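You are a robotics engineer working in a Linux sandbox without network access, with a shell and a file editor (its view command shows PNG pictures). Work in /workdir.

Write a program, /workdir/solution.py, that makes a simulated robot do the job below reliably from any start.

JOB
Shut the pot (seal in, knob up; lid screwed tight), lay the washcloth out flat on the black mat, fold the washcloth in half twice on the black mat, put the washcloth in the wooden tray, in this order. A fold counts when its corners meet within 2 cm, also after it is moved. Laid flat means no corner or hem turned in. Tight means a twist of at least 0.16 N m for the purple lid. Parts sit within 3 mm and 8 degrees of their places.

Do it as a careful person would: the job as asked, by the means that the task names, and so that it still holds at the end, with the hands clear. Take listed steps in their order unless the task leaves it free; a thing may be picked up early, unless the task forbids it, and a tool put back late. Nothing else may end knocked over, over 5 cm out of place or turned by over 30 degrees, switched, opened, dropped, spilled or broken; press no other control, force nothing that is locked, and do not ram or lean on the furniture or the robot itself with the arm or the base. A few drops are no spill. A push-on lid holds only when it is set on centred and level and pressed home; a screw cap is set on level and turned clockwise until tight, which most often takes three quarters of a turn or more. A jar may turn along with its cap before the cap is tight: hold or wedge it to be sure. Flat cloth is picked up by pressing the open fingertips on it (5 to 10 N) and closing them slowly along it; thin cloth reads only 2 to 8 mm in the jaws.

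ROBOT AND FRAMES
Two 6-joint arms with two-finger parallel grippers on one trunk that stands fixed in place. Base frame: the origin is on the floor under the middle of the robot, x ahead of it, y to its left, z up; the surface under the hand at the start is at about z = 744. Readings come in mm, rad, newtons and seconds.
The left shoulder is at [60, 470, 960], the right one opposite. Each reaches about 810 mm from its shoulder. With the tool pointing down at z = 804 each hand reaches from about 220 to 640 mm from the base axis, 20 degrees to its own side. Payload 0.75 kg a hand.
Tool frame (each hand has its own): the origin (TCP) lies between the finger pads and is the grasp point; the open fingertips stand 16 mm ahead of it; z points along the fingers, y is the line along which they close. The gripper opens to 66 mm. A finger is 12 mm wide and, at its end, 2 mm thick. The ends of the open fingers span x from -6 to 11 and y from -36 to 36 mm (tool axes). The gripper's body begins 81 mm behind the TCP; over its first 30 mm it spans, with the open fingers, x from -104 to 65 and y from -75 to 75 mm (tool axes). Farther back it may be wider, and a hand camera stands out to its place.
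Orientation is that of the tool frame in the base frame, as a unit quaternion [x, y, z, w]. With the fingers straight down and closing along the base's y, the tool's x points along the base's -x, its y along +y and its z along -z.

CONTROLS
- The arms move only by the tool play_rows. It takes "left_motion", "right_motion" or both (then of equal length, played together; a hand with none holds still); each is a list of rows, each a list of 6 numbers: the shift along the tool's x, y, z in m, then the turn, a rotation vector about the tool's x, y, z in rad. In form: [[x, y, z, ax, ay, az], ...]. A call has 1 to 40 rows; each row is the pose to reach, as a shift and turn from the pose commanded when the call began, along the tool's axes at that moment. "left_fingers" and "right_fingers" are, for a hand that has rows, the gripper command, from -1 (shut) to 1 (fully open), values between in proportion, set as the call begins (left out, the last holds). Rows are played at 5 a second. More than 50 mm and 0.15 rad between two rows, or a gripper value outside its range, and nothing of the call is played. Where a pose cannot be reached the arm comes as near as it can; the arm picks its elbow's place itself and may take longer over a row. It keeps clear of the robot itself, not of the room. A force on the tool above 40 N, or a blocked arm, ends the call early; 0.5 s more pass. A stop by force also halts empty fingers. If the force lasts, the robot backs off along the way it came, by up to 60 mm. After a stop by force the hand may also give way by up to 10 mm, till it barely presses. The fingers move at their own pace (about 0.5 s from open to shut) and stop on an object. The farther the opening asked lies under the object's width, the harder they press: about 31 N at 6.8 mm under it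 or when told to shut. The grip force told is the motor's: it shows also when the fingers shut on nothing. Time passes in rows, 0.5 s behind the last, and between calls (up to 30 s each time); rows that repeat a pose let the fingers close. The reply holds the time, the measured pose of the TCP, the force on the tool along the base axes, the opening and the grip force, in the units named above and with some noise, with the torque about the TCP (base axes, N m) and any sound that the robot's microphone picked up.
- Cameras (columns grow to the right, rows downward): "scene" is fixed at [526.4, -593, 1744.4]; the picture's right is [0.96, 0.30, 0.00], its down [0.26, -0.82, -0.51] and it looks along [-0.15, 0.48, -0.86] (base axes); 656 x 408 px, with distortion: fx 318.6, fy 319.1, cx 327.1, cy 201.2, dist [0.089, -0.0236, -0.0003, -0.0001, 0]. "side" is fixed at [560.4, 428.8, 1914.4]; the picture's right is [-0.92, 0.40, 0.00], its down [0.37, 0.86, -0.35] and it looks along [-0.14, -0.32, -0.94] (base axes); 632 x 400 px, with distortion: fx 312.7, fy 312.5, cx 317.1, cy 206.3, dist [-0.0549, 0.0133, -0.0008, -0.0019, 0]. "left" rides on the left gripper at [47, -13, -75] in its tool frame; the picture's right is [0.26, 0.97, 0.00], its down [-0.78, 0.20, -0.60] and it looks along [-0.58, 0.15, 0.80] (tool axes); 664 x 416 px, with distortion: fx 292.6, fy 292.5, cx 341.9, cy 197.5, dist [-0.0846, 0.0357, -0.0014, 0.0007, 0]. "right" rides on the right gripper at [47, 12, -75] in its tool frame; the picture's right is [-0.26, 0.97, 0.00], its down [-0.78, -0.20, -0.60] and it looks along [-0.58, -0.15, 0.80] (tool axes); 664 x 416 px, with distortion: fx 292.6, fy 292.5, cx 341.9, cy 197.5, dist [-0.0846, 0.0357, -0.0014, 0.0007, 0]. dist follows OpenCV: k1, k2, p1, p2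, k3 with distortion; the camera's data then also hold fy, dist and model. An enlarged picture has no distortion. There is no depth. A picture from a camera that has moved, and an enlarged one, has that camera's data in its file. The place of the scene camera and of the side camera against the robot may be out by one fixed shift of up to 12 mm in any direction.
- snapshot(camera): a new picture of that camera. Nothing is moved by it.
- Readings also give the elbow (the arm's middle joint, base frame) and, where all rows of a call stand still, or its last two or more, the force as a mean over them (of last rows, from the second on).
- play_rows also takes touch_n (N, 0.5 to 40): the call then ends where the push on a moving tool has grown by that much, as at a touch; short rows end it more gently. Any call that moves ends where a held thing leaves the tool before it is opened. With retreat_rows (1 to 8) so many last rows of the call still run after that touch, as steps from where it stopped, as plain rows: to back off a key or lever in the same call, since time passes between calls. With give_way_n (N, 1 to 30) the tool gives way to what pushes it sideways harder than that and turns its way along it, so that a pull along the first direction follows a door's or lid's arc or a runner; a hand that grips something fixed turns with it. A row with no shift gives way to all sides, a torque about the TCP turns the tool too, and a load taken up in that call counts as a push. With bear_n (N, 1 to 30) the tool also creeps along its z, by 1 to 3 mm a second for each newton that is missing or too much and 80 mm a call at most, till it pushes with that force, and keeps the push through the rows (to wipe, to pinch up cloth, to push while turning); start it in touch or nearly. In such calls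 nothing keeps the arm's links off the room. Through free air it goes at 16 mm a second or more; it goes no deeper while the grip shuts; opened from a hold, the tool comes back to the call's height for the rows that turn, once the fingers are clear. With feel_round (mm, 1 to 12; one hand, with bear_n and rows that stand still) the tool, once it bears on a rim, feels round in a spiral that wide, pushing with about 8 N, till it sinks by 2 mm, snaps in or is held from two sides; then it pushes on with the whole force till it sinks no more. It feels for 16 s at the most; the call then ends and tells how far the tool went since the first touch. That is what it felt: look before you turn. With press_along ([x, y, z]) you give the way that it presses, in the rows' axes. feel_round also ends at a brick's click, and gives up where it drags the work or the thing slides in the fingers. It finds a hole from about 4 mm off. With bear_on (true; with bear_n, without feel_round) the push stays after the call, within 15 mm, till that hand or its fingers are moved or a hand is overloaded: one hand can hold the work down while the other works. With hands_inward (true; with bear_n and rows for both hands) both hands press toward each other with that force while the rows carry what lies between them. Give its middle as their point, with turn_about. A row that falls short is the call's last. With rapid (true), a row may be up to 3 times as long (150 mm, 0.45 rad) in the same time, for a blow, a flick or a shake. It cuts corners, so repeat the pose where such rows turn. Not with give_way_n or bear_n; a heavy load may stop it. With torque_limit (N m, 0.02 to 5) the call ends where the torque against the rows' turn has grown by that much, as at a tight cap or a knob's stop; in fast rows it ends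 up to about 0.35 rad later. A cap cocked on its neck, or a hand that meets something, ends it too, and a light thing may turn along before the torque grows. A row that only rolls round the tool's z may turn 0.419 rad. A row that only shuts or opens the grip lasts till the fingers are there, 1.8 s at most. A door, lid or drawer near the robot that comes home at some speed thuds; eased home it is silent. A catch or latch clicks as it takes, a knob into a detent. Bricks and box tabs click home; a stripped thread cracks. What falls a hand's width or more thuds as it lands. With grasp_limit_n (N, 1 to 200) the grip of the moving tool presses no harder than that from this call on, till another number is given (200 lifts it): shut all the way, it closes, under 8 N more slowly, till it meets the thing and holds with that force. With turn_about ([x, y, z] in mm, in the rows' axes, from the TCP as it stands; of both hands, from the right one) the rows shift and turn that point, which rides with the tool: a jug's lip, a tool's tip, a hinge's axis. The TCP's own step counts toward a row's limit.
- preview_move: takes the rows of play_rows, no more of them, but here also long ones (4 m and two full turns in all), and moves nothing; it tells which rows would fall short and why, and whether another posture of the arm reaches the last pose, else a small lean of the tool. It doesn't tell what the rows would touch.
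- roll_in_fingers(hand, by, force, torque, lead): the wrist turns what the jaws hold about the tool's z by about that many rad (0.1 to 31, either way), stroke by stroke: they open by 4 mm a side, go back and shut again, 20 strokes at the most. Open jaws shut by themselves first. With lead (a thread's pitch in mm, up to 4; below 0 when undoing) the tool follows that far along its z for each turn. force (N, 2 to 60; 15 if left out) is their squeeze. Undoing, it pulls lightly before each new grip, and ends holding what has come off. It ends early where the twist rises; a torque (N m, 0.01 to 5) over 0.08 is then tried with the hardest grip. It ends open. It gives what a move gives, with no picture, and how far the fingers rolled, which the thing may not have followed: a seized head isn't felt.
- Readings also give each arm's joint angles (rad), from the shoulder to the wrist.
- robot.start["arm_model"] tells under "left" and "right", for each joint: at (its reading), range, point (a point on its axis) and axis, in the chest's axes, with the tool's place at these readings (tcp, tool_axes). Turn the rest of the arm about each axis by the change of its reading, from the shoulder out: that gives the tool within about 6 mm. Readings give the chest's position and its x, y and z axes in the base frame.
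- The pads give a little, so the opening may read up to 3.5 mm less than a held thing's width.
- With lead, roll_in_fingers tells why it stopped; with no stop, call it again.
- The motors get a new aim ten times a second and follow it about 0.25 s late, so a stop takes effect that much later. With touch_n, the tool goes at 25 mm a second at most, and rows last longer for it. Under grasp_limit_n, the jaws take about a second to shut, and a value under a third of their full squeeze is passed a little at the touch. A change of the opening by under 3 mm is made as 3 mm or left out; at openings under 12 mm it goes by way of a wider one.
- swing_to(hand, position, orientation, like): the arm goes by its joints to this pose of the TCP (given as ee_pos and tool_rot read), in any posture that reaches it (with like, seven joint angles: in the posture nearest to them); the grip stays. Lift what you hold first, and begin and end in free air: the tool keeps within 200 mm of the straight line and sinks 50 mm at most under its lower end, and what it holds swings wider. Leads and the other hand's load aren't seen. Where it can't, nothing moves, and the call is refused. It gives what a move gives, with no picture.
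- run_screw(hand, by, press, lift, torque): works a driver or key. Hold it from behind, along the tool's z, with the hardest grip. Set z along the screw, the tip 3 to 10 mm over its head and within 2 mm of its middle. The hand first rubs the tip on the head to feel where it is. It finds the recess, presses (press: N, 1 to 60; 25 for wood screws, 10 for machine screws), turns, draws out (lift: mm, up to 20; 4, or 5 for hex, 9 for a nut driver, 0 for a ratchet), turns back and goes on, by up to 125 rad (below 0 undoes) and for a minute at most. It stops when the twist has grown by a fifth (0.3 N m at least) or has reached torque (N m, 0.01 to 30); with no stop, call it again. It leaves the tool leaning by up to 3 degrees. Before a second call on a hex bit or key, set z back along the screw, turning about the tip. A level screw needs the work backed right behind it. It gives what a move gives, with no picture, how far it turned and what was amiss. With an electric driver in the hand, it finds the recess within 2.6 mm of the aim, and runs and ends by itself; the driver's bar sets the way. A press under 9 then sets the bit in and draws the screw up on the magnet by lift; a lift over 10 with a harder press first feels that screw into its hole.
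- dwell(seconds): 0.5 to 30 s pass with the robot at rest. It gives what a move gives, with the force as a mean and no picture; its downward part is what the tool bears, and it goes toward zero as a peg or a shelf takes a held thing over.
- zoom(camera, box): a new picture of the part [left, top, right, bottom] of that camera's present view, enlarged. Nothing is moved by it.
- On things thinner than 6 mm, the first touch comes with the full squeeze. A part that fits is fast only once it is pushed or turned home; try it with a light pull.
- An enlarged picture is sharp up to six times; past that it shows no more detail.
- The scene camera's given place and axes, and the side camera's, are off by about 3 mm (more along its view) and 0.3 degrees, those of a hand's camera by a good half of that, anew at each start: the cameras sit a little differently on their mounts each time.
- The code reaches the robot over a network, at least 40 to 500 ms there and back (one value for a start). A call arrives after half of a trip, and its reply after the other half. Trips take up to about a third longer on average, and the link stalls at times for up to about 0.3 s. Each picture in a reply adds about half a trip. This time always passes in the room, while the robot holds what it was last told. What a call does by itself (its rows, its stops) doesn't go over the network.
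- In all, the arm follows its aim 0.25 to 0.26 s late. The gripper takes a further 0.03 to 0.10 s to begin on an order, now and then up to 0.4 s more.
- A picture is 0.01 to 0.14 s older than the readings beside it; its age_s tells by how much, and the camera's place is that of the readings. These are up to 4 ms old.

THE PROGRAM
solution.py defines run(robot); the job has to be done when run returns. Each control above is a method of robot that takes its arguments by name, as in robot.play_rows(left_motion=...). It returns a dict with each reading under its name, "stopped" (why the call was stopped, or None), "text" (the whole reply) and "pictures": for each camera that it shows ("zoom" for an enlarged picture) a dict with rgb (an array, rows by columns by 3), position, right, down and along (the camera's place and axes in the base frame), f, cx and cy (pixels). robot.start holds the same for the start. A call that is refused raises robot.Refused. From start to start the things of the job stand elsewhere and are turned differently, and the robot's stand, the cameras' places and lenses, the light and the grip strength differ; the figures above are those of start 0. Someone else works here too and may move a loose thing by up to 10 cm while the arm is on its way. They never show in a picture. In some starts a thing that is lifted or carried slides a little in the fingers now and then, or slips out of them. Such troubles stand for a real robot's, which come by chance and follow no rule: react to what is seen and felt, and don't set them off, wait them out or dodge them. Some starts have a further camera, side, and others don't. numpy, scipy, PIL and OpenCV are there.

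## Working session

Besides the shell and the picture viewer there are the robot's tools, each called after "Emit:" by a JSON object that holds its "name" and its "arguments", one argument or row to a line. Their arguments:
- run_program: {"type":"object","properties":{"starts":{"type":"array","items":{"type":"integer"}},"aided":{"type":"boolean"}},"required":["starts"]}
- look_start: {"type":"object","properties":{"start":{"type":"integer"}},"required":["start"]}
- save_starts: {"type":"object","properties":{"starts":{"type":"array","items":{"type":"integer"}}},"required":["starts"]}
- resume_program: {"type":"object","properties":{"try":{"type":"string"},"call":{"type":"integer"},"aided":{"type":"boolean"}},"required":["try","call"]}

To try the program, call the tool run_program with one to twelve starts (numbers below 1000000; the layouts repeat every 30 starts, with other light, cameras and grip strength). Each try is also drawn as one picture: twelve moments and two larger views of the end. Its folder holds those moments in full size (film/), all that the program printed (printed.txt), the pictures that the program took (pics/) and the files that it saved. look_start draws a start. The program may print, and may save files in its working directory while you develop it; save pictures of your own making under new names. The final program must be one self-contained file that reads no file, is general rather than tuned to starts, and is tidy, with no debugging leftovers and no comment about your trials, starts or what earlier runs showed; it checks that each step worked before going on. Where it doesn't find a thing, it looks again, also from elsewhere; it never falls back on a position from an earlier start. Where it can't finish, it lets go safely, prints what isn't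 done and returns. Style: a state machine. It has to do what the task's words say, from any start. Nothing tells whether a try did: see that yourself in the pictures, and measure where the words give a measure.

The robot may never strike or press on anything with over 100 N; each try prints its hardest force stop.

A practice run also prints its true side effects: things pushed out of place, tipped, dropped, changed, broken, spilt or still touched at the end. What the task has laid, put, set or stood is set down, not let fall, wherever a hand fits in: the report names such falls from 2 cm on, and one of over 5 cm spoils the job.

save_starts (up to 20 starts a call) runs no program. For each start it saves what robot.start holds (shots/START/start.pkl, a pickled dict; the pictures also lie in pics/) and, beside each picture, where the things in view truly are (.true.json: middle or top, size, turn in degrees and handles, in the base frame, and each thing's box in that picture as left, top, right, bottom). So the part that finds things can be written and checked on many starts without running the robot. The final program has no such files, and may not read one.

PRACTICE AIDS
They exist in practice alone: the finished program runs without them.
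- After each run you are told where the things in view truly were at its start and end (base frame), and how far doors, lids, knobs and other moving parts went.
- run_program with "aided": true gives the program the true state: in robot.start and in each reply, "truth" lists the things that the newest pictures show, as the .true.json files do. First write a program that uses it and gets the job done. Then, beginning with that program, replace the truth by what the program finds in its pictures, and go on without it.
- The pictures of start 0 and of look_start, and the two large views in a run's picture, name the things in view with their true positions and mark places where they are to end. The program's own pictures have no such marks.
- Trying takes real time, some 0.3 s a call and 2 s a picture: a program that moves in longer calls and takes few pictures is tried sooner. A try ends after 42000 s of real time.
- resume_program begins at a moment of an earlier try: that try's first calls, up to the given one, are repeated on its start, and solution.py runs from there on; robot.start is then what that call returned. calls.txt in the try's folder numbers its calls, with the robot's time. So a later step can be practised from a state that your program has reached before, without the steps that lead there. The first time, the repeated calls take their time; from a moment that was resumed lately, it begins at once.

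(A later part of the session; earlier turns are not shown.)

Emit:
{"name": "run_program", "arguments": {
  "starts": [46,55,48,49,50,52,40,26,27,28,29,35],
  "aided": true
}}

```text
start 46: the program ran to its end; ended at 476 s after 307 calls; force stops 0; side effects: none; picture: runs/174_start46/film.png
truly, at the start (base frame, mm): body butter pot middle [360.0, 265.0, 766.0], turned 18.0 degrees; white seal middle [435.0, 355.0, 746.0], turned 178.0 degrees; purple lid middle [430.0, 463.0, 750.0], turned 1.0 degrees; washcloth middle [623.0, 392.0, 761.0], its own corners [[649.0, 413.0, 741.0], [705.0, 320.0, 741.0], [535.0, 403.0, 742.0], [574.0, 491.0, 743.0]], 27% lying open; black mat top [540.0, 0.0, 744.0], turned -90.0 degrees; cloth tray top [538.0, -396.0, 746.0], turned -96.0 degrees
truly, at the end (base frame, mm): body butter pot middle [354.0, 266.0, 766.0], turned -24.0 degrees; white seal middle [354.0, 265.0, 793.0], turned 117.0 degrees; purple lid middle [354.0, 266.0, 793.0], turned 178.0 degrees; washcloth middle [486.0, -392.0, 750.0], its own corners [[560.0, -324.0, 747.0], [561.0, -324.0, 749.0], [561.0, -324.0, 751.0], [562.0, -335.0, 747.0]], 26% lying open; black mat top [540.0, 0.0, 744.0], turned -90.0 degrees; cloth tray top [538.0, -396.0, 746.0], turned -96.0 degrees; wooden tray middle [538.0, -396.0, 754.0], turned -96.0 degrees
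press_seal: the seal is not home
Done.

start 55: the program ran to its end; ended at 386 s after 255 calls; force stops 0; side effects: none; picture: runs/174_start55/film.png
truly, at the start (base frame, mm): body butter pot middle [305.0, 290.0, 766.0], turned 112.0 degrees; white seal middle [452.0, 281.0, 746.0], turned -134.0 degrees; purple lid middle [493.0, 537.0, 750.0], turned 129.0 degrees; washcloth middle [597.0, 358.0, 758.0], its own corners [[633.0, 369.0, 745.0], [647.0, 263.0, 755.0], [536.0, 333.0, 742.0], [540.0, 493.0, 742.0]], 34% lying open; black mat top [540.0, 0.0, 744.0], turned -90.0 degrees; cloth tray top [560.0, -387.0, 746.0], turned -90.0 degrees
truly, at the end (base frame, mm): body butter pot middle [302.0, 289.0, 766.0], turned 96.0 degrees; white seal middle [302.0, 289.0, 792.0], turned -169.0 degrees; purple lid middle [302.0, 289.0, 793.0], turned -46.0 degrees; washcloth middle [514.0, -386.0, 750.0], its own corners [[582.0, -313.0, 748.0], [579.0, -311.0, 749.0], [580.0, -311.0, 750.0], [585.0, -321.0, 747.0]], 26% lying open; black mat top [540.0, 0.0, 744.0], turned -90.0 degrees; cloth tray top [560.0, -387.0, 746.0], turned -90.0 degrees; wooden tray middle [560.0, -387.0, 754.0], turned -90.0 degrees
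Done.

start 48: the program ran to its end; ended at 446 s after 288 calls; force stops 0; side effects: none; picture: runs/174_start48/film.png
truly, at the start (base frame, mm): body butter pot middle [393.0, 372.0, 766.0], turned 174.0 degrees; white seal middle [311.0, 407.0, 746.0], turned -19.0 degrees; purple lid middle [384.0, 592.0, 750.0], turned 67.0 degrees; washcloth middle [586.0, 395.0, 757.0], its own corners [[632.0, 392.0, 747.0], [614.0, 311.0, 741.0], [535.0, 452.0, 741.0], [576.0, 545.0, 751.0]], 28% lying open; black mat top [490.0, 50.0, 744.0], turned -90.0 degrees; cloth tray top [479.0, -324.0, 746.0], turned -91.0 degrees
truly, at the end (base frame, mm): body butter pot middle [391.0, 368.0, 766.0], turned 151.0 degrees; white seal middle [391.0, 368.0, 792.0], turned -49.0 degrees; purple lid middle [391.0, 368.0, 793.0], turned -82.0 degrees; washcloth middle [430.0, -321.0, 750.0], its own corners [[495.0, -249.0, 750.0], [497.0, -249.0, 751.0], [523.0, -280.0, 747.0], [499.0, -253.0, 747.0]], 29% lying open; black mat top [490.0, 50.0, 744.0], turned -90.0 degrees; cloth tray top [479.0, -324.0, 746.0], turned -91.0 degrees
stow: the folds have come apart

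start 49: the program ran to its end; ended at 447 s after 269 calls; force stops 0; side effects: none; picture: runs/174_start49/film.png
truly, at the start (base frame, mm): body butter pot middle [336.0, 286.0, 766.0], turned 176.0 degrees; white seal middle [451.0, 560.0, 746.0], turned 86.0 degrees; purple lid middle [317.0, 384.0, 750.0], turned -173.0 degrees; washcloth middle [551.0, 314.0, 756.0], its own corners [[587.0, 313.0, 741.0], [618.0, 223.0, 750.0], [498.0, 308.0, 741.0], [502.0, 458.0, 742.0]], 37% lying open; black mat top [490.0, 0.0, 744.0], turned -90.0 degrees; cloth tray top [483.0, -407.0, 746.0], turned -109.0 degrees
truly, at the end (base frame, mm): body butter pot middle [359.0, 297.0, 766.0], turned 123.0 degrees; white seal middle [359.0, 297.0, 792.0], turned -8.0 degrees; purple lid middle [359.0, 297.0, 793.0], turned 33.0 degrees; washcloth middle [434.0, -387.0, 750.0], its own corners [[524.0, -343.0, 748.0], [514.0, -334.0, 750.0], [519.0, -345.0, 747.0], [526.0, -344.0, 751.0]], 27% lying open; black mat top [490.0, 0.0, 744.0], turned -90.0 degrees; cloth tray top [483.0, -407.0, 746.0], turned -109.0 degrees; wooden tray middle [483.0, -407.0, 754.0], turned -109.0 degrees
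Done.

start 50: the program ran to its end; ended at 437 s after 274 calls; force stops 0; side effects: none; picture: runs/174_start50/film.png
truly, at the start (base frame, mm): body butter pot middle [353.0, 337.0, 766.0], turned -120.0 degrees; white seal middle [324.0, 585.0, 746.0], turned 110.0 degrees; purple lid middle [375.0, 496.0, 750.0], turned 164.0 degrees; washcloth middle [572.0, 397.0, 760.0], its own corners [[609.0, 393.0, 747.0], [600.0, 302.0, 741.0], [522.0, 464.0, 741.0], [592.0, 554.0, 747.0]], 29% lying open; black mat top [490.0, 50.0, 744.0], turned -90.0 degrees; cloth tray top [465.0, -347.0, 746.0], turned -88.0 degrees
truly, at the end (base frame, mm): body butter pot middle [346.0, 335.0, 766.0], turned -146.0 degrees; white seal middle [346.0, 335.0, 792.0], turned 36.0 degrees; purple lid middle [346.0, 335.0, 793.0], turned 19.0 degrees; washcloth middle [422.0, -344.0, 750.0], its own corners [[488.0, -272.0, 749.0], [487.0, -279.0, 747.0], [492.0, -272.0, 753.0], [493.0, -273.0, 751.0]], 26% lying open; black mat top [490.0, 50.0, 744.0], turned -90.0 degrees; cloth tray top [465.0, -347.0, 746.0], turned -88.0 degrees; wooden tray middle [465.0, -347.0, 754.0], turned -88.0 degrees
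Done.

start 52: the program ran to its end; ended at 142 s after 96 calls; force stops 2, the hardest at 48 N; side effects: none; picture: runs/174_start52/film.png
truly, at the start (base frame, mm): body butter pot middle [357.0, 288.0, 766.0], turned -29.0 degrees; white seal middle [347.0, 376.0, 746.0], turned 119.0 degrees; purple lid middle [338.0, 474.0, 750.0], turned -165.0 degrees; washcloth middle [580.0, 389.0, 765.0], its own corners [[588.0, 389.0, 741.0], [598.0, 290.0, 750.0], [532.0, 436.0, 741.0], [555.0, 515.0, 741.0]], 24% lying open; black mat top [490.0, 0.0, 744.0], turned -90.0 degrees; cloth tray top [558.0, -396.0, 746.0], turned -100.0 degrees
truly, at the end (base frame, mm): body butter pot middle [362.0, 288.0, 766.0], turned -30.0 degrees; white seal middle [363.0, 287.0, 796.0], turned 106.0 degrees; purple lid middle [338.0, 474.0, 750.0], turned -165.0 degrees; washcloth middle [580.0, 389.0, 765.0], its own corners [[588.0, 389.0, 741.0], [598.0, 290.0, 750.0], [532.0, 436.0, 741.0], [555.0, 515.0, 741.0]], 24% lying open; black mat top [490.0, 0.0, 744.0], turned -90.0 degrees; cloth tray top [558.0, -396.0, 746.0], turned -100.0 degrees; wooden tray middle [558.0, -396.0, 754.0], turned -100.0 degrees
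press_seal: the seal is not home
press_seal: the seal is not home
press_seal: the seal is not home
press_seal: the seal is not home
Not done: shut the pot; lay the washcloth flat; fold the washcloth twice; put the washcloth in the tray

start 40: the program ran to its end; ended at 413 s after 269 calls; force stops 0; side effects: none; picture: runs/174_start40/film.png
truly, at the start (base frame, mm): body butter pot middle [437.0, 290.0, 766.0], turned 108.0 degrees; white seal middle [360.0, 431.0, 746.0], turned 111.0 degrees; purple lid middle [353.0, 353.0, 750.0], turned -166.0 degrees; washcloth middle [593.0, 368.0, 759.0], its own corners [[661.0, 384.0, 741.0], [662.0, 288.0, 741.0], [516.0, 400.0, 742.0], [549.0, 497.0, 741.0]], 30% lying open; black mat top [540.0, 0.0, 744.0], turned -90.0 degrees; cloth tray top [615.0, -400.0, 746.0], turned -83.0 degrees
truly, at the end (base frame, mm): body butter pot middle [434.0, 294.0, 766.0], turned 14.0 degrees; white seal middle [434.0, 294.0, 792.0], turned 33.0 degrees; purple lid middle [434.0, 294.0, 793.0], turned 21.0 degrees; washcloth middle [562.0, -385.0, 747.0], its own corners [[606.0, -299.0, 744.0], [615.0, -306.0, 741.0], [616.0, -307.0, 755.0], [609.0, -298.0, 746.0]], 24% lying open; black mat top [540.0, 0.0, 744.0], turned -90.0 degrees; cloth tray top [646.0, -541.0, 746.0], turned -70.0 degrees
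stow: the cloth does not lie within the tray

start 26: the program ran to its end; ended at 121 s after 102 calls; force stops 4, the hardest at 58 N; side effects: none; picture: runs/174_start26/film.png
truly, at the start (base frame, mm): body butter pot middle [359.0, 287.0, 766.0], turned 99.0 degrees; white seal middle [375.0, 390.0, 746.0], turned 108.0 degrees; purple lid middle [484.0, 545.0, 750.0], turned 43.0 degrees; washcloth middle [629.0, 344.0, 766.0], its own corners [[626.0, 337.0, 741.0], [658.0, 246.0, 749.0], [556.0, 376.0, 741.0], [622.0, 486.0, 741.0]], 25% lying open; black mat top [540.0, 0.0, 744.0], turned -90.0 degrees; cloth tray top [586.0, -406.0, 746.0], turned -83.0 degrees
truly, at the end (base frame, mm): body butter pot middle [362.0, 279.0, 766.0], turned 102.0 degrees; white seal middle [363.0, 277.0, 796.0], turned 88.0 degrees; purple lid middle [484.0, 545.0, 750.0], turned 43.0 degrees; washcloth middle [629.0, 344.0, 766.0], its own corners [[626.0, 337.0, 741.0], [658.0, 246.0, 749.0], [556.0, 376.0, 741.0], [622.0, 486.0, 741.0]], 25% lying open; black mat top [540.0, 0.0, 744.0], turned -90.0 degrees; cloth tray top [586.0, -406.0, 746.0], turned -83.0 degrees; wooden tray middle [586.0, -406.0, 754.0], turned -83.0 degrees
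press_seal: the seal is not home
press_seal: the seal is not home
press_seal: the seal is not home
press_seal: the seal is not home
Not done: shut the pot; lay the washcloth flat; fold the washcloth twice; put the washcloth in the tray

start 27: the program ran to its end; ended at 601 s after 343 calls; force stops 0; side effects: none; picture: runs/174_start27/film.png
truly, at the start (base frame, mm): body butter pot middle [392.0, 283.0, 766.0], turned 119.0 degrees; white seal middle [422.0, 377.0, 746.0], turned -171.0 degrees; purple lid middle [389.0, 484.0, 750.0], turned -93.0 degrees; washcloth middle [613.0, 379.0, 757.0], its own corners [[634.0, 372.0, 741.0], [620.0, 285.0, 741.0], [537.0, 445.0, 741.0], [600.0, 518.0, 747.0]], 27% lying open; black mat top [540.0, 0.0, 744.0], turned -90.0 degrees; cloth tray top [607.0, -371.0, 746.0], turned -97.0 degrees
truly, at the end (base frame, mm): body butter pot middle [392.0, 294.0, 766.0], turned -4.0 degrees; white seal middle [391.0, 294.0, 792.0], turned 55.0 degrees; purple lid middle [392.0, 294.0, 793.0], turned 1.0 degrees; washcloth middle [555.0, -357.0, 750.0], its own corners [[631.0, -291.0, 748.0], [628.0, -289.0, 749.0], [628.0, -292.0, 755.0], [633.0, -298.0, 747.0]], 27% lying open; black mat top [540.0, 0.0, 744.0], turned -90.0 degrees; cloth tray top [607.0, -371.0, 746.0], turned -97.0 degrees; wooden tray middle [607.0, -371.0, 754.0], turned -97.0 degrees
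Done.

start 28: the program ran to its end; ended at 470 s after 266 calls; force stops 0; side effects: none; picture: runs/174_start28/film.png
truly, at the start (base frame, mm): body butter pot middle [378.0, 364.0, 766.0], turned 94.0 degrees; white seal middle [335.0, 501.0, 746.0], turned -24.0 degrees; purple lid middle [431.0, 571.0, 750.0], turned 79.0 degrees; washcloth middle [556.0, 422.0, 760.0], its own corners [[582.0, 416.0, 741.0], [624.0, 332.0, 751.0], [497.0, 378.0, 743.0], [511.0, 569.0, 742.0]], 34% lying open; black mat top [490.0, 50.0, 744.0], turned -90.0 degrees; cloth tray top [531.0, -329.0, 746.0], turned -97.0 degrees
truly, at the end (base frame, mm): body butter pot middle [380.0, 360.0, 766.0], turned 66.0 degrees; white seal middle [380.0, 360.0, 792.0], turned -77.0 degrees; purple lid middle [380.0, 360.0, 793.0], turned -88.0 degrees; washcloth middle [477.0, -317.0, 750.0], its own corners [[546.0, -246.0, 749.0], [545.0, -244.0, 748.0], [551.0, -254.0, 747.0], [547.0, -246.0, 753.0]], 27% lying open; black mat top [490.0, 50.0, 744.0], turned -90.0 degrees; cloth tray top [531.0, -329.0, 746.0], turned -97.0 degrees; wooden tray middle [531.0, -329.0, 754.0], turned -97.0 degrees
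Done.

start 29: the program ran to its end; ended at 454 s after 267 calls; force stops 0; side effects: none; picture: runs/174_start29/film.png
truly, at the start (base frame, mm): body butter pot middle [348.0, 278.0, 766.0], turned -176.0 degrees; white seal middle [407.0, 524.0, 746.0], turned 71.0 degrees; purple lid middle [315.0, 374.0, 750.0], turned -179.0 degrees; washcloth middle [579.0, 399.0, 757.0], its own corners [[626.0, 402.0, 742.0], [637.0, 322.0, 741.0], [527.0, 400.0, 741.0], [527.0, 555.0, 743.0]], 34% lying open; black mat top [490.0, 0.0, 744.0], turned -90.0 degrees; cloth tray top [499.0, -372.0, 746.0], turned -86.0 degrees
truly, at the end (base frame, mm): body butter pot middle [341.0, 279.0, 766.0], turned 137.0 degrees; white seal middle [341.0, 279.0, 792.0], turned -18.0 degrees; purple lid middle [341.0, 279.0, 793.0], turned 49.0 degrees; washcloth middle [447.0, -370.0, 750.0], its own corners [[516.0, -299.0, 747.0], [514.0, -296.0, 751.0], [510.0, -295.0, 751.0], [514.0, -298.0, 753.0]], 26% lying open; black mat top [490.0, 0.0, 744.0], turned -90.0 degrees; cloth tray top [499.0, -372.0, 746.0], turned -86.0 degrees; wooden tray middle [499.0, -372.0, 754.0], turned -86.0 degrees
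Done.

start 35: the program ran to its end; ended at 598 s after 341 calls; force stops 0; side effects: none; picture: runs/174_start35/film.png
truly, at the start (base frame, mm): body butter pot middle [383.0, 323.0, 766.0], turned -111.0 degrees; white seal middle [490.0, 378.0, 746.0], turned 61.0 degrees; purple lid middle [498.0, 569.0, 750.0], turned 11.0 degrees; washcloth middle [660.0, 394.0, 758.0], its own corners [[692.0, 398.0, 742.0], [716.0, 312.0, 741.0], [614.0, 452.0, 741.0], [624.0, 522.0, 741.0]], 30% lying open; black mat top [590.0, 50.0, 744.0], turned -90.0 degrees; cloth tray top [661.0, -351.0, 746.0], turned -107.0 degrees
truly, at the end (base frame, mm): body butter pot middle [378.0, 323.0, 766.0], turned -128.0 degrees; white seal middle [378.0, 323.0, 792.0], turned 32.0 degrees; purple lid middle [378.0, 323.0, 793.0], turned -159.0 degrees; washcloth middle [612.0, -324.0, 750.0], its own corners [[698.0, -265.0, 747.0], [698.0, -303.0, 752.0], [694.0, -271.0, 751.0], [697.0, -265.0, 749.0]], 28% lying open; black mat top [590.0, 50.0, 744.0], turned -90.0 degrees; cloth tray top [661.0, -351.0, 746.0], turned -107.0 degrees
set_lid_on: the lid did not go over the neck
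Done.
```

```bash
cd /workdir && cp -r src src_ctx20b && ./rl 174 | cut -c1-150 | grep -v "hang\|start \|pinched\|shut\|torque grew\|REL flat\|REL tail\|REL placed\|in tray" | sed 's/REL //' | awk '!(/TAIL/ && prev ~ /TAIL/){if(prev!="")print prev} {prev=$0} END{print prev}'; grep -c "STATE groom" runs/174_*/log.txt | tr '\n' ' ';  grep -c "STATE lay" runs/174_*/log.txt | tr '\n' ' '
```

```text
== runs/174_start26/
   stopped: stopped in row 3 (left hand): the force on the tool passed its limit at 55 N (the readings are from after the stop); the commande
TROUBLE press_seal the seal is not home
   stopped: stopped in row 4 (left hand): the force on the tool passed its limit at 58 N (the readings are from after the stop); the commande
TROUBLE press_seal the seal is not home
   stopped: stopped in row 4 (left hand): the force on the tool passed its limit at 47 N (the readings are from after the stop); the commande
TROUBLE press_seal the seal is not home
   stopped: stopped in row 4 (left hand): the force on the tool passed its limit at 52 N (the readings are from after the stop); the command
TROUBLE press_seal the seal is not home
== runs/174_start27/
fold1 BR [479,-199,20] TR-BR [11,-5,-17] BL [483,95,2] TL-BL [3,-2,-1]
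staggered BR [477,-199,20] TR-BR [13,-5,-17] BL [491,75,6] TL-BL [-6,18,-5]
TAIL off plan [-0.7 -1.7] turn [ 1.7 -3. ] notch [-1.7  0.9] at [487.6  83.2]
fold2 BR [496,76,1] TR-BR [-9,10,1] BL [480,87,8] TL-BL [1,2,-6] BL-BR [-16,11,7] ALL 20.6 xy 19.8
clamped BR [496,76,1] TR-BR [-7,8,2] BL [488,78,8] TL-BL [-2,6,-4] BL-BR [-8,2,7] ALL 13.2 xy 12.8
stowed BR [632,-298,3] TR-BR [-2,7,1] BL [627,-292,11] TL-BL [0,3,-6] BL-BR [-5,6,8] ALL 11.2 xy 10.3
== runs/174_start28/
fold1 BR [466,-148,6] TR-BR [-4,-4,-5] BL [468,147,4] TL-BL [-1,-4,-3]
staggered BR [466,-148,6] TR-BR [-4,-4,-5] BL [473,135,3] TL-BL [-7,9,-2]
TAIL off plan [-1.3 -1.9] turn [-3.3  3.4] notch [-1.8  0.7] at [442.2  85.8]
fold2 BR [453,73,1] TR-BR [-9,11,0] BL [449,86,9] TL-BL [-6,-1,-6] BL-BR [-4,13,8] ALL 15.8 xy 15.6
clamped BR [453,73,1] TR-BR [-9,9,1] BL [452,77,7] TL-BL [-5,2,-4] BL-BR [-1,4,6] ALL 12.8 xy 12.7
stowed BR [557,-252,3] TR-BR [-6,10,1] BL [553,-244,9] TL-BL [-1,0,-4] BL-BR [-4,8,6] ALL 11.7 xy 11.7
== runs/174_start29/
fold1 BR [460,-208,8] TR-BR [-3,-2,-7] BL [467,88,3] TL-BL [-1,-2,-2]
staggered BR [460,-208,8] TR-BR [-3,-2,-7] BL [470,67,3] TL-BL [-4,19,-2]
TAIL off plan [-0.4  2.2] turn [-1.1 -1.5] notch [-1.9  0.3] at [426.4  80.2]
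fold2 BR [432,78,1] TR-BR [-3,3,4] BL [430,81,8] TL-BL [-8,4,-4] BL-BR [-2,3,7] ALL 12.6 xy 12.2
clamped BR [432,78,1] TR-BR [-3,3,4] BL [432,75,8] TL-BL [-9,5,-3] BL-BR [0,-3,7] ALL 10.7 xy 10.3
stowed BR [521,-300,3] TR-BR [-2,3,4] BL [519,-299,9] TL-BL [-4,3,-2] BL-BR [-2,1,6] ALL 8.2 xy 7.2
== runs/174_start35/
TROUBLE set_lid_on the lid did not go over the neck
fold1 BR [532,-147,4] TR-BR [-1,8,-2] BL [531,150,2] TL-BL [-13,9,-1]
staggered BR [532,-147,4] TR-BR [-1,8,-2] BL [535,140,1] TL-BL [-17,19,0]
fold2 BR [521,84,1] TR-BR [-3,0,1] BL [539,62,3] TL-BL [-18,10,3] BL-BR [18,-22,2] ALL 30.4 xy 30.4
clamped BR [521,84,1] TR-BR [-1,-2,2] BL [544,50,4] TL-BL [-20,20,2] BL-BR [23,-34,3] ALL 41.2 xy 41.0
stowed BR [692,-261,3] TR-BR [-1,0,2] BL [692,-299,8] TL-BL [-4,32,-1] BL-BR [0,-38,5] ALL 38.3 xy 38.0
== runs/174_start40/
fold1 BR [481,-192,11] TR-BR [-1,-4,-10] BL [482,99,13] TL-BL [1,0,-11]
staggered BR [480,-192,12] TR-BR [0,-4,-11] BL [484,90,13] TL-BL [-1,9,-11]
TAIL off plan [-0.7  0.8] turn [ 0.1 -0.7] notch [-9.2  9.6] at [472.9  64.3]
fold2 BR [479,62,1] TR-BR [-8,6,3] BL [474,67,16] TL-BL [-1,2,-10] BL-BR [-5,5,15] ALL 16.6 xy 10.0
clamped BR [479,62,1] TR-BR [-8,6,3] BL [481,60,15] TL-BL [-7,8,-9] BL-BR [2,-2,14] ALL 16.9 xy 12.8
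stowed BR [611,-300,-3] TR-BR [-9,7,3] BL [612,-301,11] TL-BL [-7,9,-9] BL-BR [1,-1,14] ALL 16.9 xy 12.8
TROUBLE stow the cloth does not lie within the tray
== runs/174_start46/
TROUBLE press_seal the seal is not home
fold1 BR [483,-197,4] TR-BR [-3,-4,-3] BL [485,100,2] TL-BL [-2,-4,-1]
staggered BR [482,-196,5] TR-BR [-2,-5,-4] BL [489,88,1] TL-BL [-6,8,1]
TAIL off plan [ 0.1 -0.5] turn [-0.1  1.5] notch [-3.1  2. ] at [481.6  65.2]
fold2 BR [488,60,1] TR-BR [-11,15,0] BL [479,75,4] TL-BL [1,-1,-2] BL-BR [-9,15,3] ALL 18.6 xy 18.6
clamped BR [489,59,1] TR-BR [-8,11,0] BL [486,67,5] TL-BL [-2,2,-1] BL-BR [-3,8,4] ALL 13.6 xy 13.6
stowed BR [563,-335,3] TR-BR [-2,11,0] BL [562,-324,7] TL-BL [0,0,-2] BL-BR [-1,11,4] ALL 11.7 xy 11.2
== runs/174_start48/
fold1 BR [461,-155,3] TR-BR [-4,3,-2] BL [468,142,1] TL-BL [-4,1,0]
staggered BR [460,-154,3] TR-BR [-3,2,-2] BL [472,127,1] TL-BL [-8,16,0]
TAIL off plan [ 0.4 -0. ] turn [-1.7  2.4] notch [-10.    8.6] at [446.3  69.6]
fold2 BR [451,68,1] TR-BR [-8,5,4] BL [447,69,8] TL-BL [-3,-1,-1] BL-BR [-4,1,7] ALL 10.2 xy 9.4
clamped BR [451,68,1] TR-BR [-7,4,4] BL [481,48,1] TL-BL [-35,20,5] BL-BR [30,-20,0] ALL 44.3 xy 44.1
stowed BR [498,-251,3] TR-BR [-4,4,3] BL [522,-278,3] TL-BL [-26,31,4] BL-BR [24,-27,0] ALL 41.9 xy 41.8
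TROUBLE stow the folds have come apart
== runs/174_start49/
fold1 BR [459,-192,2] TR-BR [-6,-3,-1] BL [465,102,4] TL-BL [-3,-1,-3]
staggered BR [459,-192,3] TR-BR [-6,-3,-2] BL [469,89,4] TL-BL [-7,12,-3]
TAIL off plan [ 0.3 -0.5] turn [-2.1  4.2] notch [-12.6  13.5] at [450.5  72.1]
fold2 BR [457,67,1] TR-BR [-13,11,3] BL [461,77,5] TL-BL [-5,-1,-4] BL-BR [4,10,4] ALL 17.3 xy 17.0
clamped BR [457,67,1] TR-BR [-12,8,4] BL [465,68,4] TL-BL [-6,3,-2] BL-BR [8,1,3] ALL 21.2 xy 21.2
stowed BR [525,-333,3] TR-BR [-5,11,3] BL [532,-332,7] TL-BL [-2,1,-3] BL-BR [7,1,4] ALL 15.7 xy 15.6
== runs/174_start50/
fold1 BR [463,-148,10] TR-BR [-1,-5,-9] BL [468,148,3] TL-BL [-6,-4,-2]
staggered BR [462,-147,10] TR-BR [0,-6,-9] BL [475,127,3] TL-BL [-13,17,-2]
TAIL off plan [0.4 0.1] turn [-0.6  0.8] notch [-1.8  0.4] at [433.5  80.1]
fold2 BR [436,70,1] TR-BR [-3,10,1] BL [438,82,7] TL-BL [-2,0,-3] BL-BR [2,12,6] ALL 13.6 xy 12.2
clamped BR [436,70,1] TR-BR [-1,7,2] BL [442,75,8] TL-BL [-2,2,-4] BL-BR [6,5,7] ALL 10.5 xy 8.1
stowed BR [493,-276,3] TR-BR [1,7,2] BL [498,-269,9] TL-BL [1,-1,-2] BL-BR [5,7,6] ALL 10.5 xy 8.6
== runs/174_start52/
TROUBLE press_seal the seal is not home
   stopped: stopped in row 5 (left hand): the force on the tool passed its limit at 48 N (the readings are from after the stop); the commande
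TROUBLE press_seal the seal is not home
   stopped: stopped in row 5 (left hand): the force on the tool passed its limit at 42 N (the readings are from after the stop); the command
TROUBLE press_seal the seal is not home
== runs/174_start55/
fold1 BR [482,-188,2] TR-BR [-3,-3,-1] BL [487,110,2] TL-BL [-2,-3,-1]
staggered BR [482,-187,2] TR-BR [-3,-4,-1] BL [493,94,1] TL-BL [-8,13,0]
TAIL off plan [-0.7 -0. ] turn [-1.7  1.4] notch [-1.3  1.4] at [489.1  74.9]
fold2 BR [496,68,1] TR-BR [-8,12,1] BL [485,80,5] TL-BL [-1,-1,-1] BL-BR [-11,12,4] ALL 16.8 xy 16.3
clamped BR [496,68,1] TR-BR [-5,9,1] BL [492,72,5] TL-BL [-5,4,-1] BL-BR [-4,4,4] ALL 12.4 xy 12.0
stowed BR [579,-306,3] TR-BR [-3,8,1] BL [574,-296,6] TL-BL [-1,0,-1] BL-BR [-5,10,3] ALL 11.8 xy 11.7
runs/174_start26/log.txt:0 runs/174_start27/log.txt:1 runs/174_start28/log.txt:0 runs/174_start29/log.txt:0 runs/174_start35/log.txt:1 runs/174_start40/log.txt:0 runs/174_start46/log.txt:2 runs/174_start48/log.txt:0 runs/174_start49/log.txt:0 runs/174_start50/log.txt:1 runs/174_start52/log.txt:0 runs/174_start55/log.txt:0 runs/174_start26/log.txt:0 runs/174_start27/log.txt:2 runs/174_start28/log.txt:1 runs/174_start29/log.txt:1 runs/174_start35/log.txt:2 runs/174_start40/log.txt:1 runs/174_start46/log.txt:2 runs/174_start48/log.txt:1 runs/174_start49/log.txt:1 runs/174_start50/log.txt:1 runs/174_start52/log.txt:0 runs/174_start55/log.txt:1 
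```

```bash
cd /workdir && cat src/55_pot.py
```

```text
class PotWork:
    """Finds, carries and fits the pot's parts with the left hand."""

    TRAVEL_Z = TABLE_Z + 105
    # Where to look, from the mat's middle.
    SEARCH = ((-110, 330), (-200, 290), (-110, 520), (-110, 140), (90, 330), (90, 520), (90, 140), (-200, 420), (-110, -40))
    # From the TCP to where the camera sees the pot past a held part.
    ASIDE = np.array([28.0, 72.0, 0.0])
    KNOB_WIDTH, KNOB_HEIGHT, SEAL_DEPTH = 12.4, 12.0, 6.0
    LID_WIDTH, LID_DEPTH, THREAD_PITCH = 55.0, 5.0, 4.0
    SPREAD, TIGHT, HARD_PRESS = 38.0, 0.2, 32.5
    ROOM_TO_TURN = 105.0

    def __init__(self, rig, mat):
        self.rig, self.mat, self.arm = rig, mat, rig.left
        self.overviews = []
        self.pot = None
        self.taken_from = None

    def travel(self, pose, opening=None):
        """Up, across above everything on the table, and down to pose."""
        high = [end.shifted(max(0.0, self.TRAVEL_Z - end.tip[2]) * UP) for end in (self.arm.pose, pose)]
        return self.rig.move({self.arm: [high[0], halfway(self.arm, *high), high[1], pose]}, rest=2,
                             openings=None if opening is None else {self.arm: opening})

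    def search(self):
        """Pictures of the table: first those at hand, then new ones."""
        yield from self.overviews[::-1][:3]
        for place in self.SEARCH:
            self.rig.move({self.arm: [lifted(self.arm, 860), watch_pose(self.arm, self.mat.place(place), 400)]},
                          speed=200, rest=2, openings={self.arm: FULL_OPENING})
            self.overviews.append(self.rig.look(self.arm.name))
            yield self.overviews[-1]

    def sightings(self, part):
        """Places where the part seems to stand: first the clear ones, then the faint ones."""
        plan, tried = Plan(self.mat.place([30, 280]), [300, 380], 2), []
        for least in (0.45, 0.3, 0.2):
            for picture in self.search() if least == 0.45 else self.overviews[-len(self.SEARCH):]:
                foot = part.spot(picture, plan, least, tried)
                log("spot", part.name, foot)  # DEV
                if foot is not None:
                    tried.append(foot)
                    yield foot, picture

    def grip_axes(self, part, foot, picture=None):
        """The hand's axes that keep it clear of the walls, and the fingers clear of what the picture shows; None if none do."""
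        around = np.array([[x, side * (part.radius + y), 0.0]
                           for x in (-12, 0, 12) for y in range(6, 46, 4) for side in (-1, 1)])
        for tilt in (0.0, -0.15, -0.3, -0.45):
            choices = []
            for change in np.arange(-2.4, 2.41, 0.1):
                yaw, cost = self.arm.azimuth(foot) + change, 0.3 * abs(change)
                if picture is not None:
                    colour = picture.sample(picture.project(foot + around @ tool_axes(yaw).T)[None])
                    cost += 4 * (~(is_table(colour) | (colour[..., 2] < -0.3) & ~is_purple(colour))).mean()
                if self.arm.reaches(Pose.with_tip(foot, tool_axes(yaw, tilt))):
                    choices.append((cost, yaw))
            if choices:
                log("grip yaw", np.degrees(min(choices)[1]), "tilt", tilt, "cost", min(choices)[0])  # DEV
                return tool_axes(min(choices)[1], tilt)
        return None

    def measure(self, part, foot, **options):
        self.close_up = self.rig.look_at(self.arm.name, part.box(foot, 14))
        return part.measure(self.close_up, foot, **options)

    def hover(self, part, known=None):
        """Brings the open hand over the part, trying a known place first; returns the part's exact place."""
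        for foot, picture in chain([] if known is None else [(known, None)], self.sightings(part)):
            above = foot + (part.height + 30) * UP
            if length(self.arm.pose.tip - above) > 12 or self.arm.opening < FULL_OPENING - 5:
                axes = self.grip_axes(part, foot, picture)
                if axes is None:
                    continue
                self.travel(Pose.with_tip(above, axes), FULL_OPENING)
            foot = self.measure(part, at_height(foot, TABLE_Z), rise=2.0)
            if foot is not None:
                return foot
        raise Trouble(f"the {part.name} was not found within reach")

    def grasp(self, foot, axes, clear_height, grip_height, width):
        """Shuts the fingers on a round thing at grip_height over its foot; returns the foot in the tool frame."""
        arm, rig = self.arm, self.rig
        grip = Pose.with_tip(foot + grip_height * UP, axes)
        above = grip.shifted((clear_height - grip_height + 6) * UP)
        rig.move({arm: [halfway(arm, arm.pose, above.shifted(20 * UP)), above.shifted(20 * UP), above]},
                 speed=100, rest=2, openings={arm: width + 18})
        if rig.settle(arm, grip, 2.0, speed=50) or arm.pose.p[2] - grip.p[2] > 4:
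            raise Trouble("the fingers came down on something")
        rig.shut([arm])
        log("   shut", arm.opening)  # DEV
        if abs(arm.opening + 1.5 - width) > 4:
            raise Trouble("the fingers did not close on the part")
        return arm.pose.R.T @ (foot - arm.pose.p)

    def pick(self, part, grip_height, width):
        held = self.grasp(self.hover(part), self.arm.pose.R, part.height, grip_height, width)
        self.taken_from = self.arm.pose
        return held

    def let_go(self, opening=FULL_OPENING):
        self.rig.ease([self.arm])
        self.rig.still([self.arm], 2, {self.arm: opening})
        self.rig.move({self.arm: self.arm.pose.shifted(42 * UP)}, speed=80, rest=1)
        self.taken_from = None

    def put_back(self):
        """Sets a part that is still in the fingers down where it was taken."""
        if self.taken_from is not None and self.arm.opening > 6:
            self.travel(self.taken_from.shifted(25 * UP))
            self.rig.move({self.arm: self.taken_from}, speed=30, rest=1, touching=True)
        self.let_go(min(FULL_OPENING, self.arm.opening + 12))

    def bring(self, part, held):
        """Carries the held part to just over the pot; returns the pose in which its foot is level with the rim."""
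        arm, rig = self.arm, self.rig
        start = arm.pose.R
        for change in sorted(np.arange(-2.4, 2.41, 0.1), key=abs):
            axes = turn((arm.azimuth(self.pot) + change - bearing(-start[:, 0])) * UP) @ start
            over = Pose(self.pot + (POT.height + 22) * UP - axes @ held, axes)
            aside = over.shifted(-at_height(axes @ self.ASIDE, 0.0))
            if arm.reaches(over.shifted(-40 * UP)) and arm.reaches(aside):
                break
        else:
            raise Trouble("the pot is out of reach")
        if self.travel(aside):
            raise Trouble(f"the {part.name} did not get to the pot")
        foot = self.measure(part, arm.pose.p + arm.pose.R @ held, reach=6.0, rise=6.0, held=True)
        if foot is None:
            raise Trouble(f"the {part.name} does not sit in the fingers")
        log("held", held, arm.pose.R.T @ (foot - arm.pose.p))  # DEV
        held = arm.pose.R.T @ (foot - arm.pose.p)
        pot = self.measure(POT, self.pot)
        if pot is None:
            raise Trouble("the pot has moved")
        self.pot = pot
        level = Pose(pot + POT.height * UP - axes @ held, axes)
        rig.move({arm: [level.shifted(22 * UP), level.shifted(8 * UP)]}, speed=80, rest=2)
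        if rig.settle(arm, level.shifted(3 * UP), speed=40):
            raise Trouble(f"the {part.name} did not get to the pot")
        return level

    def find_open_pot(self):
        """Looks into the pot; True if the seal is not in it."""
        self.pot = self.hover(POT, self.pot)
        return POT.coloured(self.close_up, self.pot, is_butter) > POT.coloured(self.close_up, self.pot, is_white)

    def insert_seal(self):
        level = self.bring(SEAL, self.pick(SEAL, 4.5, self.KNOB_WIDTH))
        seat = level.shifted(-self.SEAL_DEPTH * UP)
        self.rig.move({self.arm: seat}, speed=25, rest=1, touching=True)
        self.rig.press(self.arm, seat, 16)
        self.let_go(24)

    def press_seal(self):
        """Presses on the knob with the shut fingers; returns how much higher it stands than that of a seal that is home."""
        arm, rig = self.arm, self.rig
        top = self.pot + (POT.height - self.SEAL_DEPTH + self.KNOB_HEIGHT) * UP
        touch = Pose(top - arm.pose.R @ lowest_nip(tilt_of(arm.pose.R)), arm.pose.R)
        rig.move({arm: touch.shifted(12 * UP)}, speed=80, rest=2, openings={arm: 0})
        rig.settle(arm, touch.shifted(6 * UP), 1.8, speed=40)
        rig.press(arm, touch, self.HARD_PRESS)
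        rise = arm.pose.p[2] - touch.p[2]
        log("knob rise", rise)  # DEV
        self.let_go(0)
        return rise

    def make_room(self):
        """Shifts the pot from a wall that would keep the hand from turning."""
        shift = at_height(np.minimum(self.arm.walls - self.ROOM_TO_TURN - self.pot[:2], 0.0), 0.0)
        if length(shift) > 5:
            self.grasp(self.hover(POT, self.pot), self.arm.pose.R, POT.height + 8, 28.0, self.LID_WIDTH - 1)
            start = self.arm.pose
            self.rig.move({self.arm: [start.shifted(4 * UP), start.shifted(shift + 4 * UP), start.shifted(shift)]},
                          speed=50, rest=2)
            self.let_go()
            self.pot = self.hover(POT, self.pot + shift)

    def set_lid_on(self):
        level = self.bring(LID, self.pick(LID, 6.0, self.LID_WIDTH))
        seat = level.shifted(-self.LID_DEPTH * UP)
        self.rig.move({self.arm: seat}, speed=25, rest=1, touching=True)
        self.rig.press(self.arm, seat, 10)
        log("lid rise", self.arm.pose.p[2] - seat.p[2])  # DEV
        if self.arm.pose.p[2] - seat.p[2] > 2.8:
            raise Trouble("the lid did not go over the neck")
        self.let_go()

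    def free_rolls(self, tip):
        """The longest run of angles from the arm's own heading, clockwise, at which the hand has room."""
        runs = [[]]
        for change in np.arange(2.4, -2.41, -0.12):
            if self.arm.reaches(Pose.with_tip(tip, tool_axes(self.arm.azimuth(tip) + change))):
                runs[-1].append(change)
            else:
                runs.append([])
        if max(map(len, runs)) < 5:
            raise Trouble("there is no room to turn the lid")
        return max(runs, key=len)

    def turn_lid(self):
        """One clockwise stroke with the spread fingertips on the lid, pressing so that the pot stays.

        Returns how far it turned and whether the lid came tight."""
        arm, rig = self.arm, self.rig
        self.pot = self.hover(CAPPED_POT, self.pot)
        top = self.pot + CAPPED_POT.height * UP
        rolls = self.free_rolls(top)
        touch = Pose.with_tip(top, tool_axes(arm.azimuth(top) + rolls[0]))
        above = touch.shifted(25 * UP)
        rig.move({arm: [halfway(arm, arm.pose, above), above]}, openings={arm: self.SPREAD})
        rig.settle(arm, touch.shifted(6 * UP), 1.5, speed=50)
        if rig.press(arm, touch, self.HARD_PRESS):
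            raise Trouble("the fingertips did not come to bear on the lid")
        pushed, first = arm.aim, arm.roll(arm.pose)
        path = [Pose(pushed.p - self.THREAD_PITCH * angle / (2 * np.pi) * UP, pushed.R @ turn(angle * UP))
                for angle in rolls[0] - np.array(rolls[1:])]
        z0 = arm.pose.tip[2]  # DEV
        stopped = rig.play({arm: path}, touching=True, torque_limit=self.TIGHT)
        turned = first - arm.roll(arm.pose)
        log("stroke", np.degrees(turned), arm.force, arm.moment * 100, z0, arm.pose.tip - self.pot)  # DEV
        self.pot = at_height(arm.pose.tip, TABLE_Z)
        self.let_go(self.SPREAD)
        return turned, "torque" in (stopped or "")
```

```bash
cd /workdir && for s in 52 26; do awk '/STATE insert_seal/{p=1} p' runs/174_start$s/log.txt | grep -v "checkp\|told\|lid\b" | cut -c1-170 | head -42; echo; done; echo; for s in 46 55 48 49 50 40 27 28 29 35; do echo $s $(grep "knob rise" runs/174_start$s/log.txt | awk '{print $5}') '|' $(grep "T seal\|T  pot\|T pot" runs/174_start$s/log.txt | sed -n '3,8p' | cut -d' ' -f5-20 | sed 's/yaw.*tilt/t/; s/None//' | tr '\n' ';'); done
```

```text
[24 33s] STATE insert_seal 1
[25 35s] spot seal [353.7 369.1 740. ]
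[25 35s] grip yaw -18.93 tilt 0.0 cost 0.0
[27 39s] measure seal [354.7 368.8 740. ] 0.84 0.98
[29 42s]    settle [ 1.  -0.3  0.2] [-0.1 -0.4 -0.5]
[30 44s]    shut 11.6
[32 47s] measure seal [350.9 204.5 815.2] 0.35 0.21
[32 47s] held [-0.1 -0.2 20.1] [-1.5  0.  19.1]
[33 47s] measure pot [363.6 280.8 740. ] 0.58 1.0
[35 52s]    settle [ 1.5 -0.6  1.4] [-0.2 -0.5 -0.2]
[36 54s]    settle [-0.7 -0.1 -0.5] [0.2 0.2 0.1]
[38 56s]    press 6.4 [-3.6  1.8 21.6] [ 1.6 -1.5  5.1]
[41 61s] STATE look_into_pot 2
[41 61s]   T  pot [359.0, 291.0, 766.0] yaw -29.0 tilt 0 [740.0, 792.0]
[41 61s]   T seal [361.0, 290.0, 796.0] yaw 107.0 tilt 12 [784.0, 808.0]
[41 61s] grip yaw -31.9 tilt 0.0 cost 0.0
[43 63s] measure pot [366.4 283.3 740. ] 0.48 1.0
[43 63s] STATE press_seal 1
[43 63s]   T  pot [359.0, 291.0, 766.0] yaw -29.0 tilt 0 [740.0, 792.0]
[43 63s]   T seal [361.0, 290.0, 796.0] yaw 107.0 tilt 12 [784.0, 808.0]
[45 67s]    settle [ 1.3 -0.2 -0.8] [-0.2  0.1  0. ]
[46 69s]    press 13.0 [-7.5  4.6 35.9] [-0.7  0.4  6.5]
[46 69s] knob rise 6.49
[49 73s] TROUBLE press_seal the seal is not home
[50 73s] cloth [[595, 379, -3], [605, 280, 6], [539, 426, -3], [562, 505, -3]] open 0.24 top 68.0 pairs 100 all 229
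[53 78s] STATE look_into_pot 3
[53 78s]   T  pot [360.0, 291.0, 766.0] yaw -29.0 tilt 0 [740.0, 792.0]
[53 78s]   T seal [361.0, 290.0, 796.0] yaw 107.0 tilt 11 [784.0, 808.0]
[53 78s] grip yaw -31.33 tilt 0.0 cost 0.0
[55 81s] measure pot [366.9 283.  740. ] 0.53 1.0
[55 81s] STATE press_seal 2
[55 81s]   T  pot [360.0, 291.0, 766.0] yaw -29.0 tilt 0 [740.0, 792.0]
[55 81s]   T seal [361.0, 290.0, 796.0] yaw 107.0 tilt 11 [784.0, 808.0]
[57 84s]    settle [-0.2  0.4 -1.1] [-0.  -0.1 -0.1]
[58 86s]    stopped: stopped in row 5 (left hand): the force on the tool passed its limit at 48 N (the readings are from after the stop); the commanded pose is now the me
[58 86s]    press 13.0 [-6.8  2.8 40.1] [ 0.6 -1.1  7. ]
[58 86s] knob rise 7.01
[61 90s] TROUBLE press_seal the seal is not home
[65 95s] STATE look_into_pot 4
[65 95s]   T  pot [360.0, 290.0, 766.0] yaw -29.0 tilt 0 [740.0, 792.0]
[65 95s]   T seal [361.0, 290.0, 796.0] yaw 106.0 tilt 11 [784.0, 808.0]
[65 95s] grip yaw -31.32 tilt 0.0 cost 0.0

[24 26s] STATE insert_seal 1
[25 28s] spot seal [378.3 392.6 740. ]
[25 28s] grip yaw -13.64 tilt 0.0 cost 0.0
[27 31s] measure seal [377.4 391.8 738. ] 0.86 0.99
[29 34s]    settle [-0.6  0.6 -1.2] [-0.   0.1  0.2]
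[30 36s]    shut 11.5
[32 38s] measure seal [344.  214.7 808.6] 0.45 0.43
[32 38s] held [ 0.8  0.8 21.8] [ 1.9  0.3 22.8]
[33 38s] measure pot [361.  285.5 739.5] 0.64 1.0
[35 42s]    settle [-0.2  0.5 -0.4] [ 0.2 -0.  -0.4]
[37 45s]    press 6.4 [-1.4  0.9 20.8] [ 1.7 -2.8  5.3]
[40 49s] STATE look_into_pot 2
[40 49s]   T  pot [359.0, 287.0, 766.0] yaw 99.0 tilt 0 [740.0, 792.0]
[40 49s]   T seal [360.0, 284.0, 796.0] yaw 85.0 tilt 13 [785.0, 807.0]
[40 49s] grip yaw -31.48 tilt 0.0 cost 0.0
[42 50s] measure pot [361.4 285.8 739. ] 0.49 1.0
[42 50s] STATE press_seal 1
[42 50s]   T  pot [359.0, 287.0, 766.0] yaw 99.0 tilt 0 [740.0, 792.0]
[42 50s]   T seal [360.0, 284.0, 796.0] yaw 85.0 tilt 13 [785.0, 807.0]
[44 53s]    settle [-0.3  0.4 -2.7] [ 0.1  0.  -0.2]
[45 54s]    settle [-0.7  0.4 -2.7] [0.1 0.  0.4]
[46 55s]    settle [-0.7  0.6 -2.7] [0.2 0.3 0. ]
[47 57s]    stopped: stopped in row 3 (left hand): the force on the tool passed its limit at 55 N (the readings are from after the stop); the commanded pose is now the me
[47 57s]    press 13.0 [ 2.2 -0.8  0.3] [ 2.5 -1.2  9. ]
[47 57s] knob rise 9.02
[50 60s] TROUBLE press_seal the seal is not home
[51 60s] cloth [[629, 333, -3], [661, 242, 5], [559, 372, -3], [625, 482, -3]] open 0.25 top 75.0 pairs 128 all 243
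[54 64s] STATE look_into_pot 3
[54 64s]   T  pot [362.0, 285.0, 766.0] yaw 99.0 tilt 0 [740.0, 792.0]
[54 64s]   T seal [362.0, 282.0, 796.0] yaw 86.0 tilt 12 [785.0, 807.0]
[54 64s] grip yaw -31.39 tilt 0.0 cost 0.0
[56 66s] measure pot [363.9 283.5 739.5] 0.48 1.0
[56 66s] STATE press_seal 2
[56 66s]   T  pot [362.0, 285.0, 766.0] yaw 99.0 tilt 0 [740.0, 792.0]
[56 66s]   T seal [362.0, 282.0, 796.0] yaw 86.0 tilt 12 [785.0, 807.0]
[58 69s]    settle [-1.   0.6 -2.6] [ 0.2  0.4 -0. ]
[59 70s]    settle [-1.1  0.5 -2.6] [0.2 0.5 0.1]
[60 72s]    settle [-1.3  0.7 -2.5] [-0.1  0.   0.1]
[61 73s]    stopped: stopped in row 4 (left hand): the force on the tool passed its limit at 58 N (the readings are from after the stop); the commanded pose is now the me
[61 73s]    press 13.0 [ 0.4 -1.1  0.6] [3.2 0.2 8.5]
[61 73s] knob rise 8.53
[64 76s] TROUBLE press_seal the seal is not home


46 4.28 4.19 | T pot [362.0, 265.0, 766.0] t 0 [740.0, 792.0];T seal [362.0, 264.0, 795.0] t 9 [785.0, 806.0];T pot [362.0, 265.0, 766.0] t 0 [740.0, 792.0];T seal [362.0, 264.0, 795.0] t 9 [785.0, 806.0];T pot [362.0, 265.0, 766.0] t 0 [740.0, 792.0];T seal [362.0, 264.0, 795.0] t 9 [785.0, 806.0];
55 3.01 | T pot [307.0, 289.0, 766.0] t 0 [740.0, 792.0];T seal [307.0, 289.0, 794.0] t 7 [785.0, 804.0];T pot [307.0, 289.0, 766.0] t 0 [740.0, 792.0];T seal [307.0, 289.0, 794.0] t 7 [785.0, 804.0];T pot [307.0, 289.0, 766.0] t 0 [740.0, 792.0];T seal [308.0, 288.0, 792.0] t 0 [786.0, 798.0];
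48 2.78 | T pot [394.0, 372.0, 766.0] t 0 [740.0, 792.0];T seal [395.0, 372.0, 796.0] t 2 [789.0, 804.0];T pot [394.0, 372.0, 766.0] t 0 [740.0, 792.0];T seal [395.0, 372.0, 796.0] t 2 [789.0, 804.0];T pot [394.0, 372.0, 766.0] t 0 [740.0, 792.0];T seal [394.0, 372.0, 792.0] t 0 [786.0, 798.0];
49 1.9 | T pot [364.0, 300.0, 766.0] t 0 [740.0, 792.0];T seal [365.0, 299.0, 797.0] t 1 [790.0, 804.0];T pot [364.0, 300.0, 766.0] t 0 [740.0, 792.0];T seal [365.0, 299.0, 797.0] t 1 [790.0, 804.0];T pot [365.0, 299.0, 766.0] t 0 [740.0, 792.0];T seal [366.0, 299.0, 792.0] t 0 [786.0, 798.0];
50 1.82 | T pot [354.0, 337.0, 766.0] t 0 [740.0, 792.0];T seal [354.0, 337.0, 792.0] t 1 [786.0, 799.0];T pot [354.0, 337.0, 766.0] t 0 [740.0, 792.0];T seal [354.0, 337.0, 792.0] t 1 [786.0, 799.0];T pot [354.0, 337.0, 766.0] t 0 [740.0, 792.0];T seal [354.0, 337.0, 792.0] t 0 [786.0, 798.0];
40 0.77 | T pot [438.0, 290.0, 766.0] t 0 [740.0, 792.0];T seal [437.0, 290.0, 793.0] t 1 [786.0, 800.0];T pot [438.0, 290.0, 766.0] t 0 [740.0, 792.0];T seal [437.0, 290.0, 793.0] t 1 [786.0, 800.0];T pot [438.0, 290.0, 766.0] t 0 [740.0, 792.0];T seal [437.0, 290.0, 792.0] t 0 [786.0, 798.0];
27 0.11 | T pot [394.0, 282.0, 766.0] t 0 [740.0, 792.0];T seal [394.0, 282.0, 792.0] t 0 [786.0, 798.0];T pot [394.0, 282.0, 766.0] t 0 [740.0, 792.0];T seal [394.0, 282.0, 792.0] t 0 [786.0, 798.0];T pot [394.0, 282.0, 766.0] t 0 [740.0, 792.0];T seal [394.0, 282.0, 792.0] t 0 [786.0, 798.0];
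28 3.04 | T pot [381.0, 362.0, 766.0] t 0 [740.0, 792.0];T seal [380.0, 362.0, 792.0] t 0 [786.0, 798.0];T pot [381.0, 362.0, 766.0] t 0 [740.0, 792.0];T seal [380.0, 362.0, 792.0] t 0 [786.0, 798.0];T pot [381.0, 362.0, 766.0] t 0 [740.0, 792.0];T seal [381.0, 362.0, 792.0] t 0 [786.0, 798.0];
29 1.28 | T pot [348.0, 278.0, 766.0] t 0 [740.0, 792.0];T seal [349.0, 277.0, 797.0] t 1 [790.0, 804.0];T pot [348.0, 278.0, 766.0] t 0 [740.0, 792.0];T seal [349.0, 277.0, 797.0] t 1 [790.0, 804.0];T pot [348.0, 278.0, 766.0] t 0 [740.0, 792.0];T seal [348.0, 278.0, 792.0] t 0 [786.0, 798.0];
35 2.43 | T pot [384.0, 323.0, 766.0] t 0 [740.0, 792.0];T seal [384.0, 323.0, 795.0] t 7 [786.0, 804.0];T pot [384.0, 323.0, 766.0] t 0 [740.0, 792.0];T seal [384.0, 323.0, 795.0] t 7 [786.0, 804.0];T pot [384.0, 323.0, 766.0] t 0 [740.0, 792.0];T seal [384.0, 323.0, 792.0] t 0 [786.0, 798.0];
```

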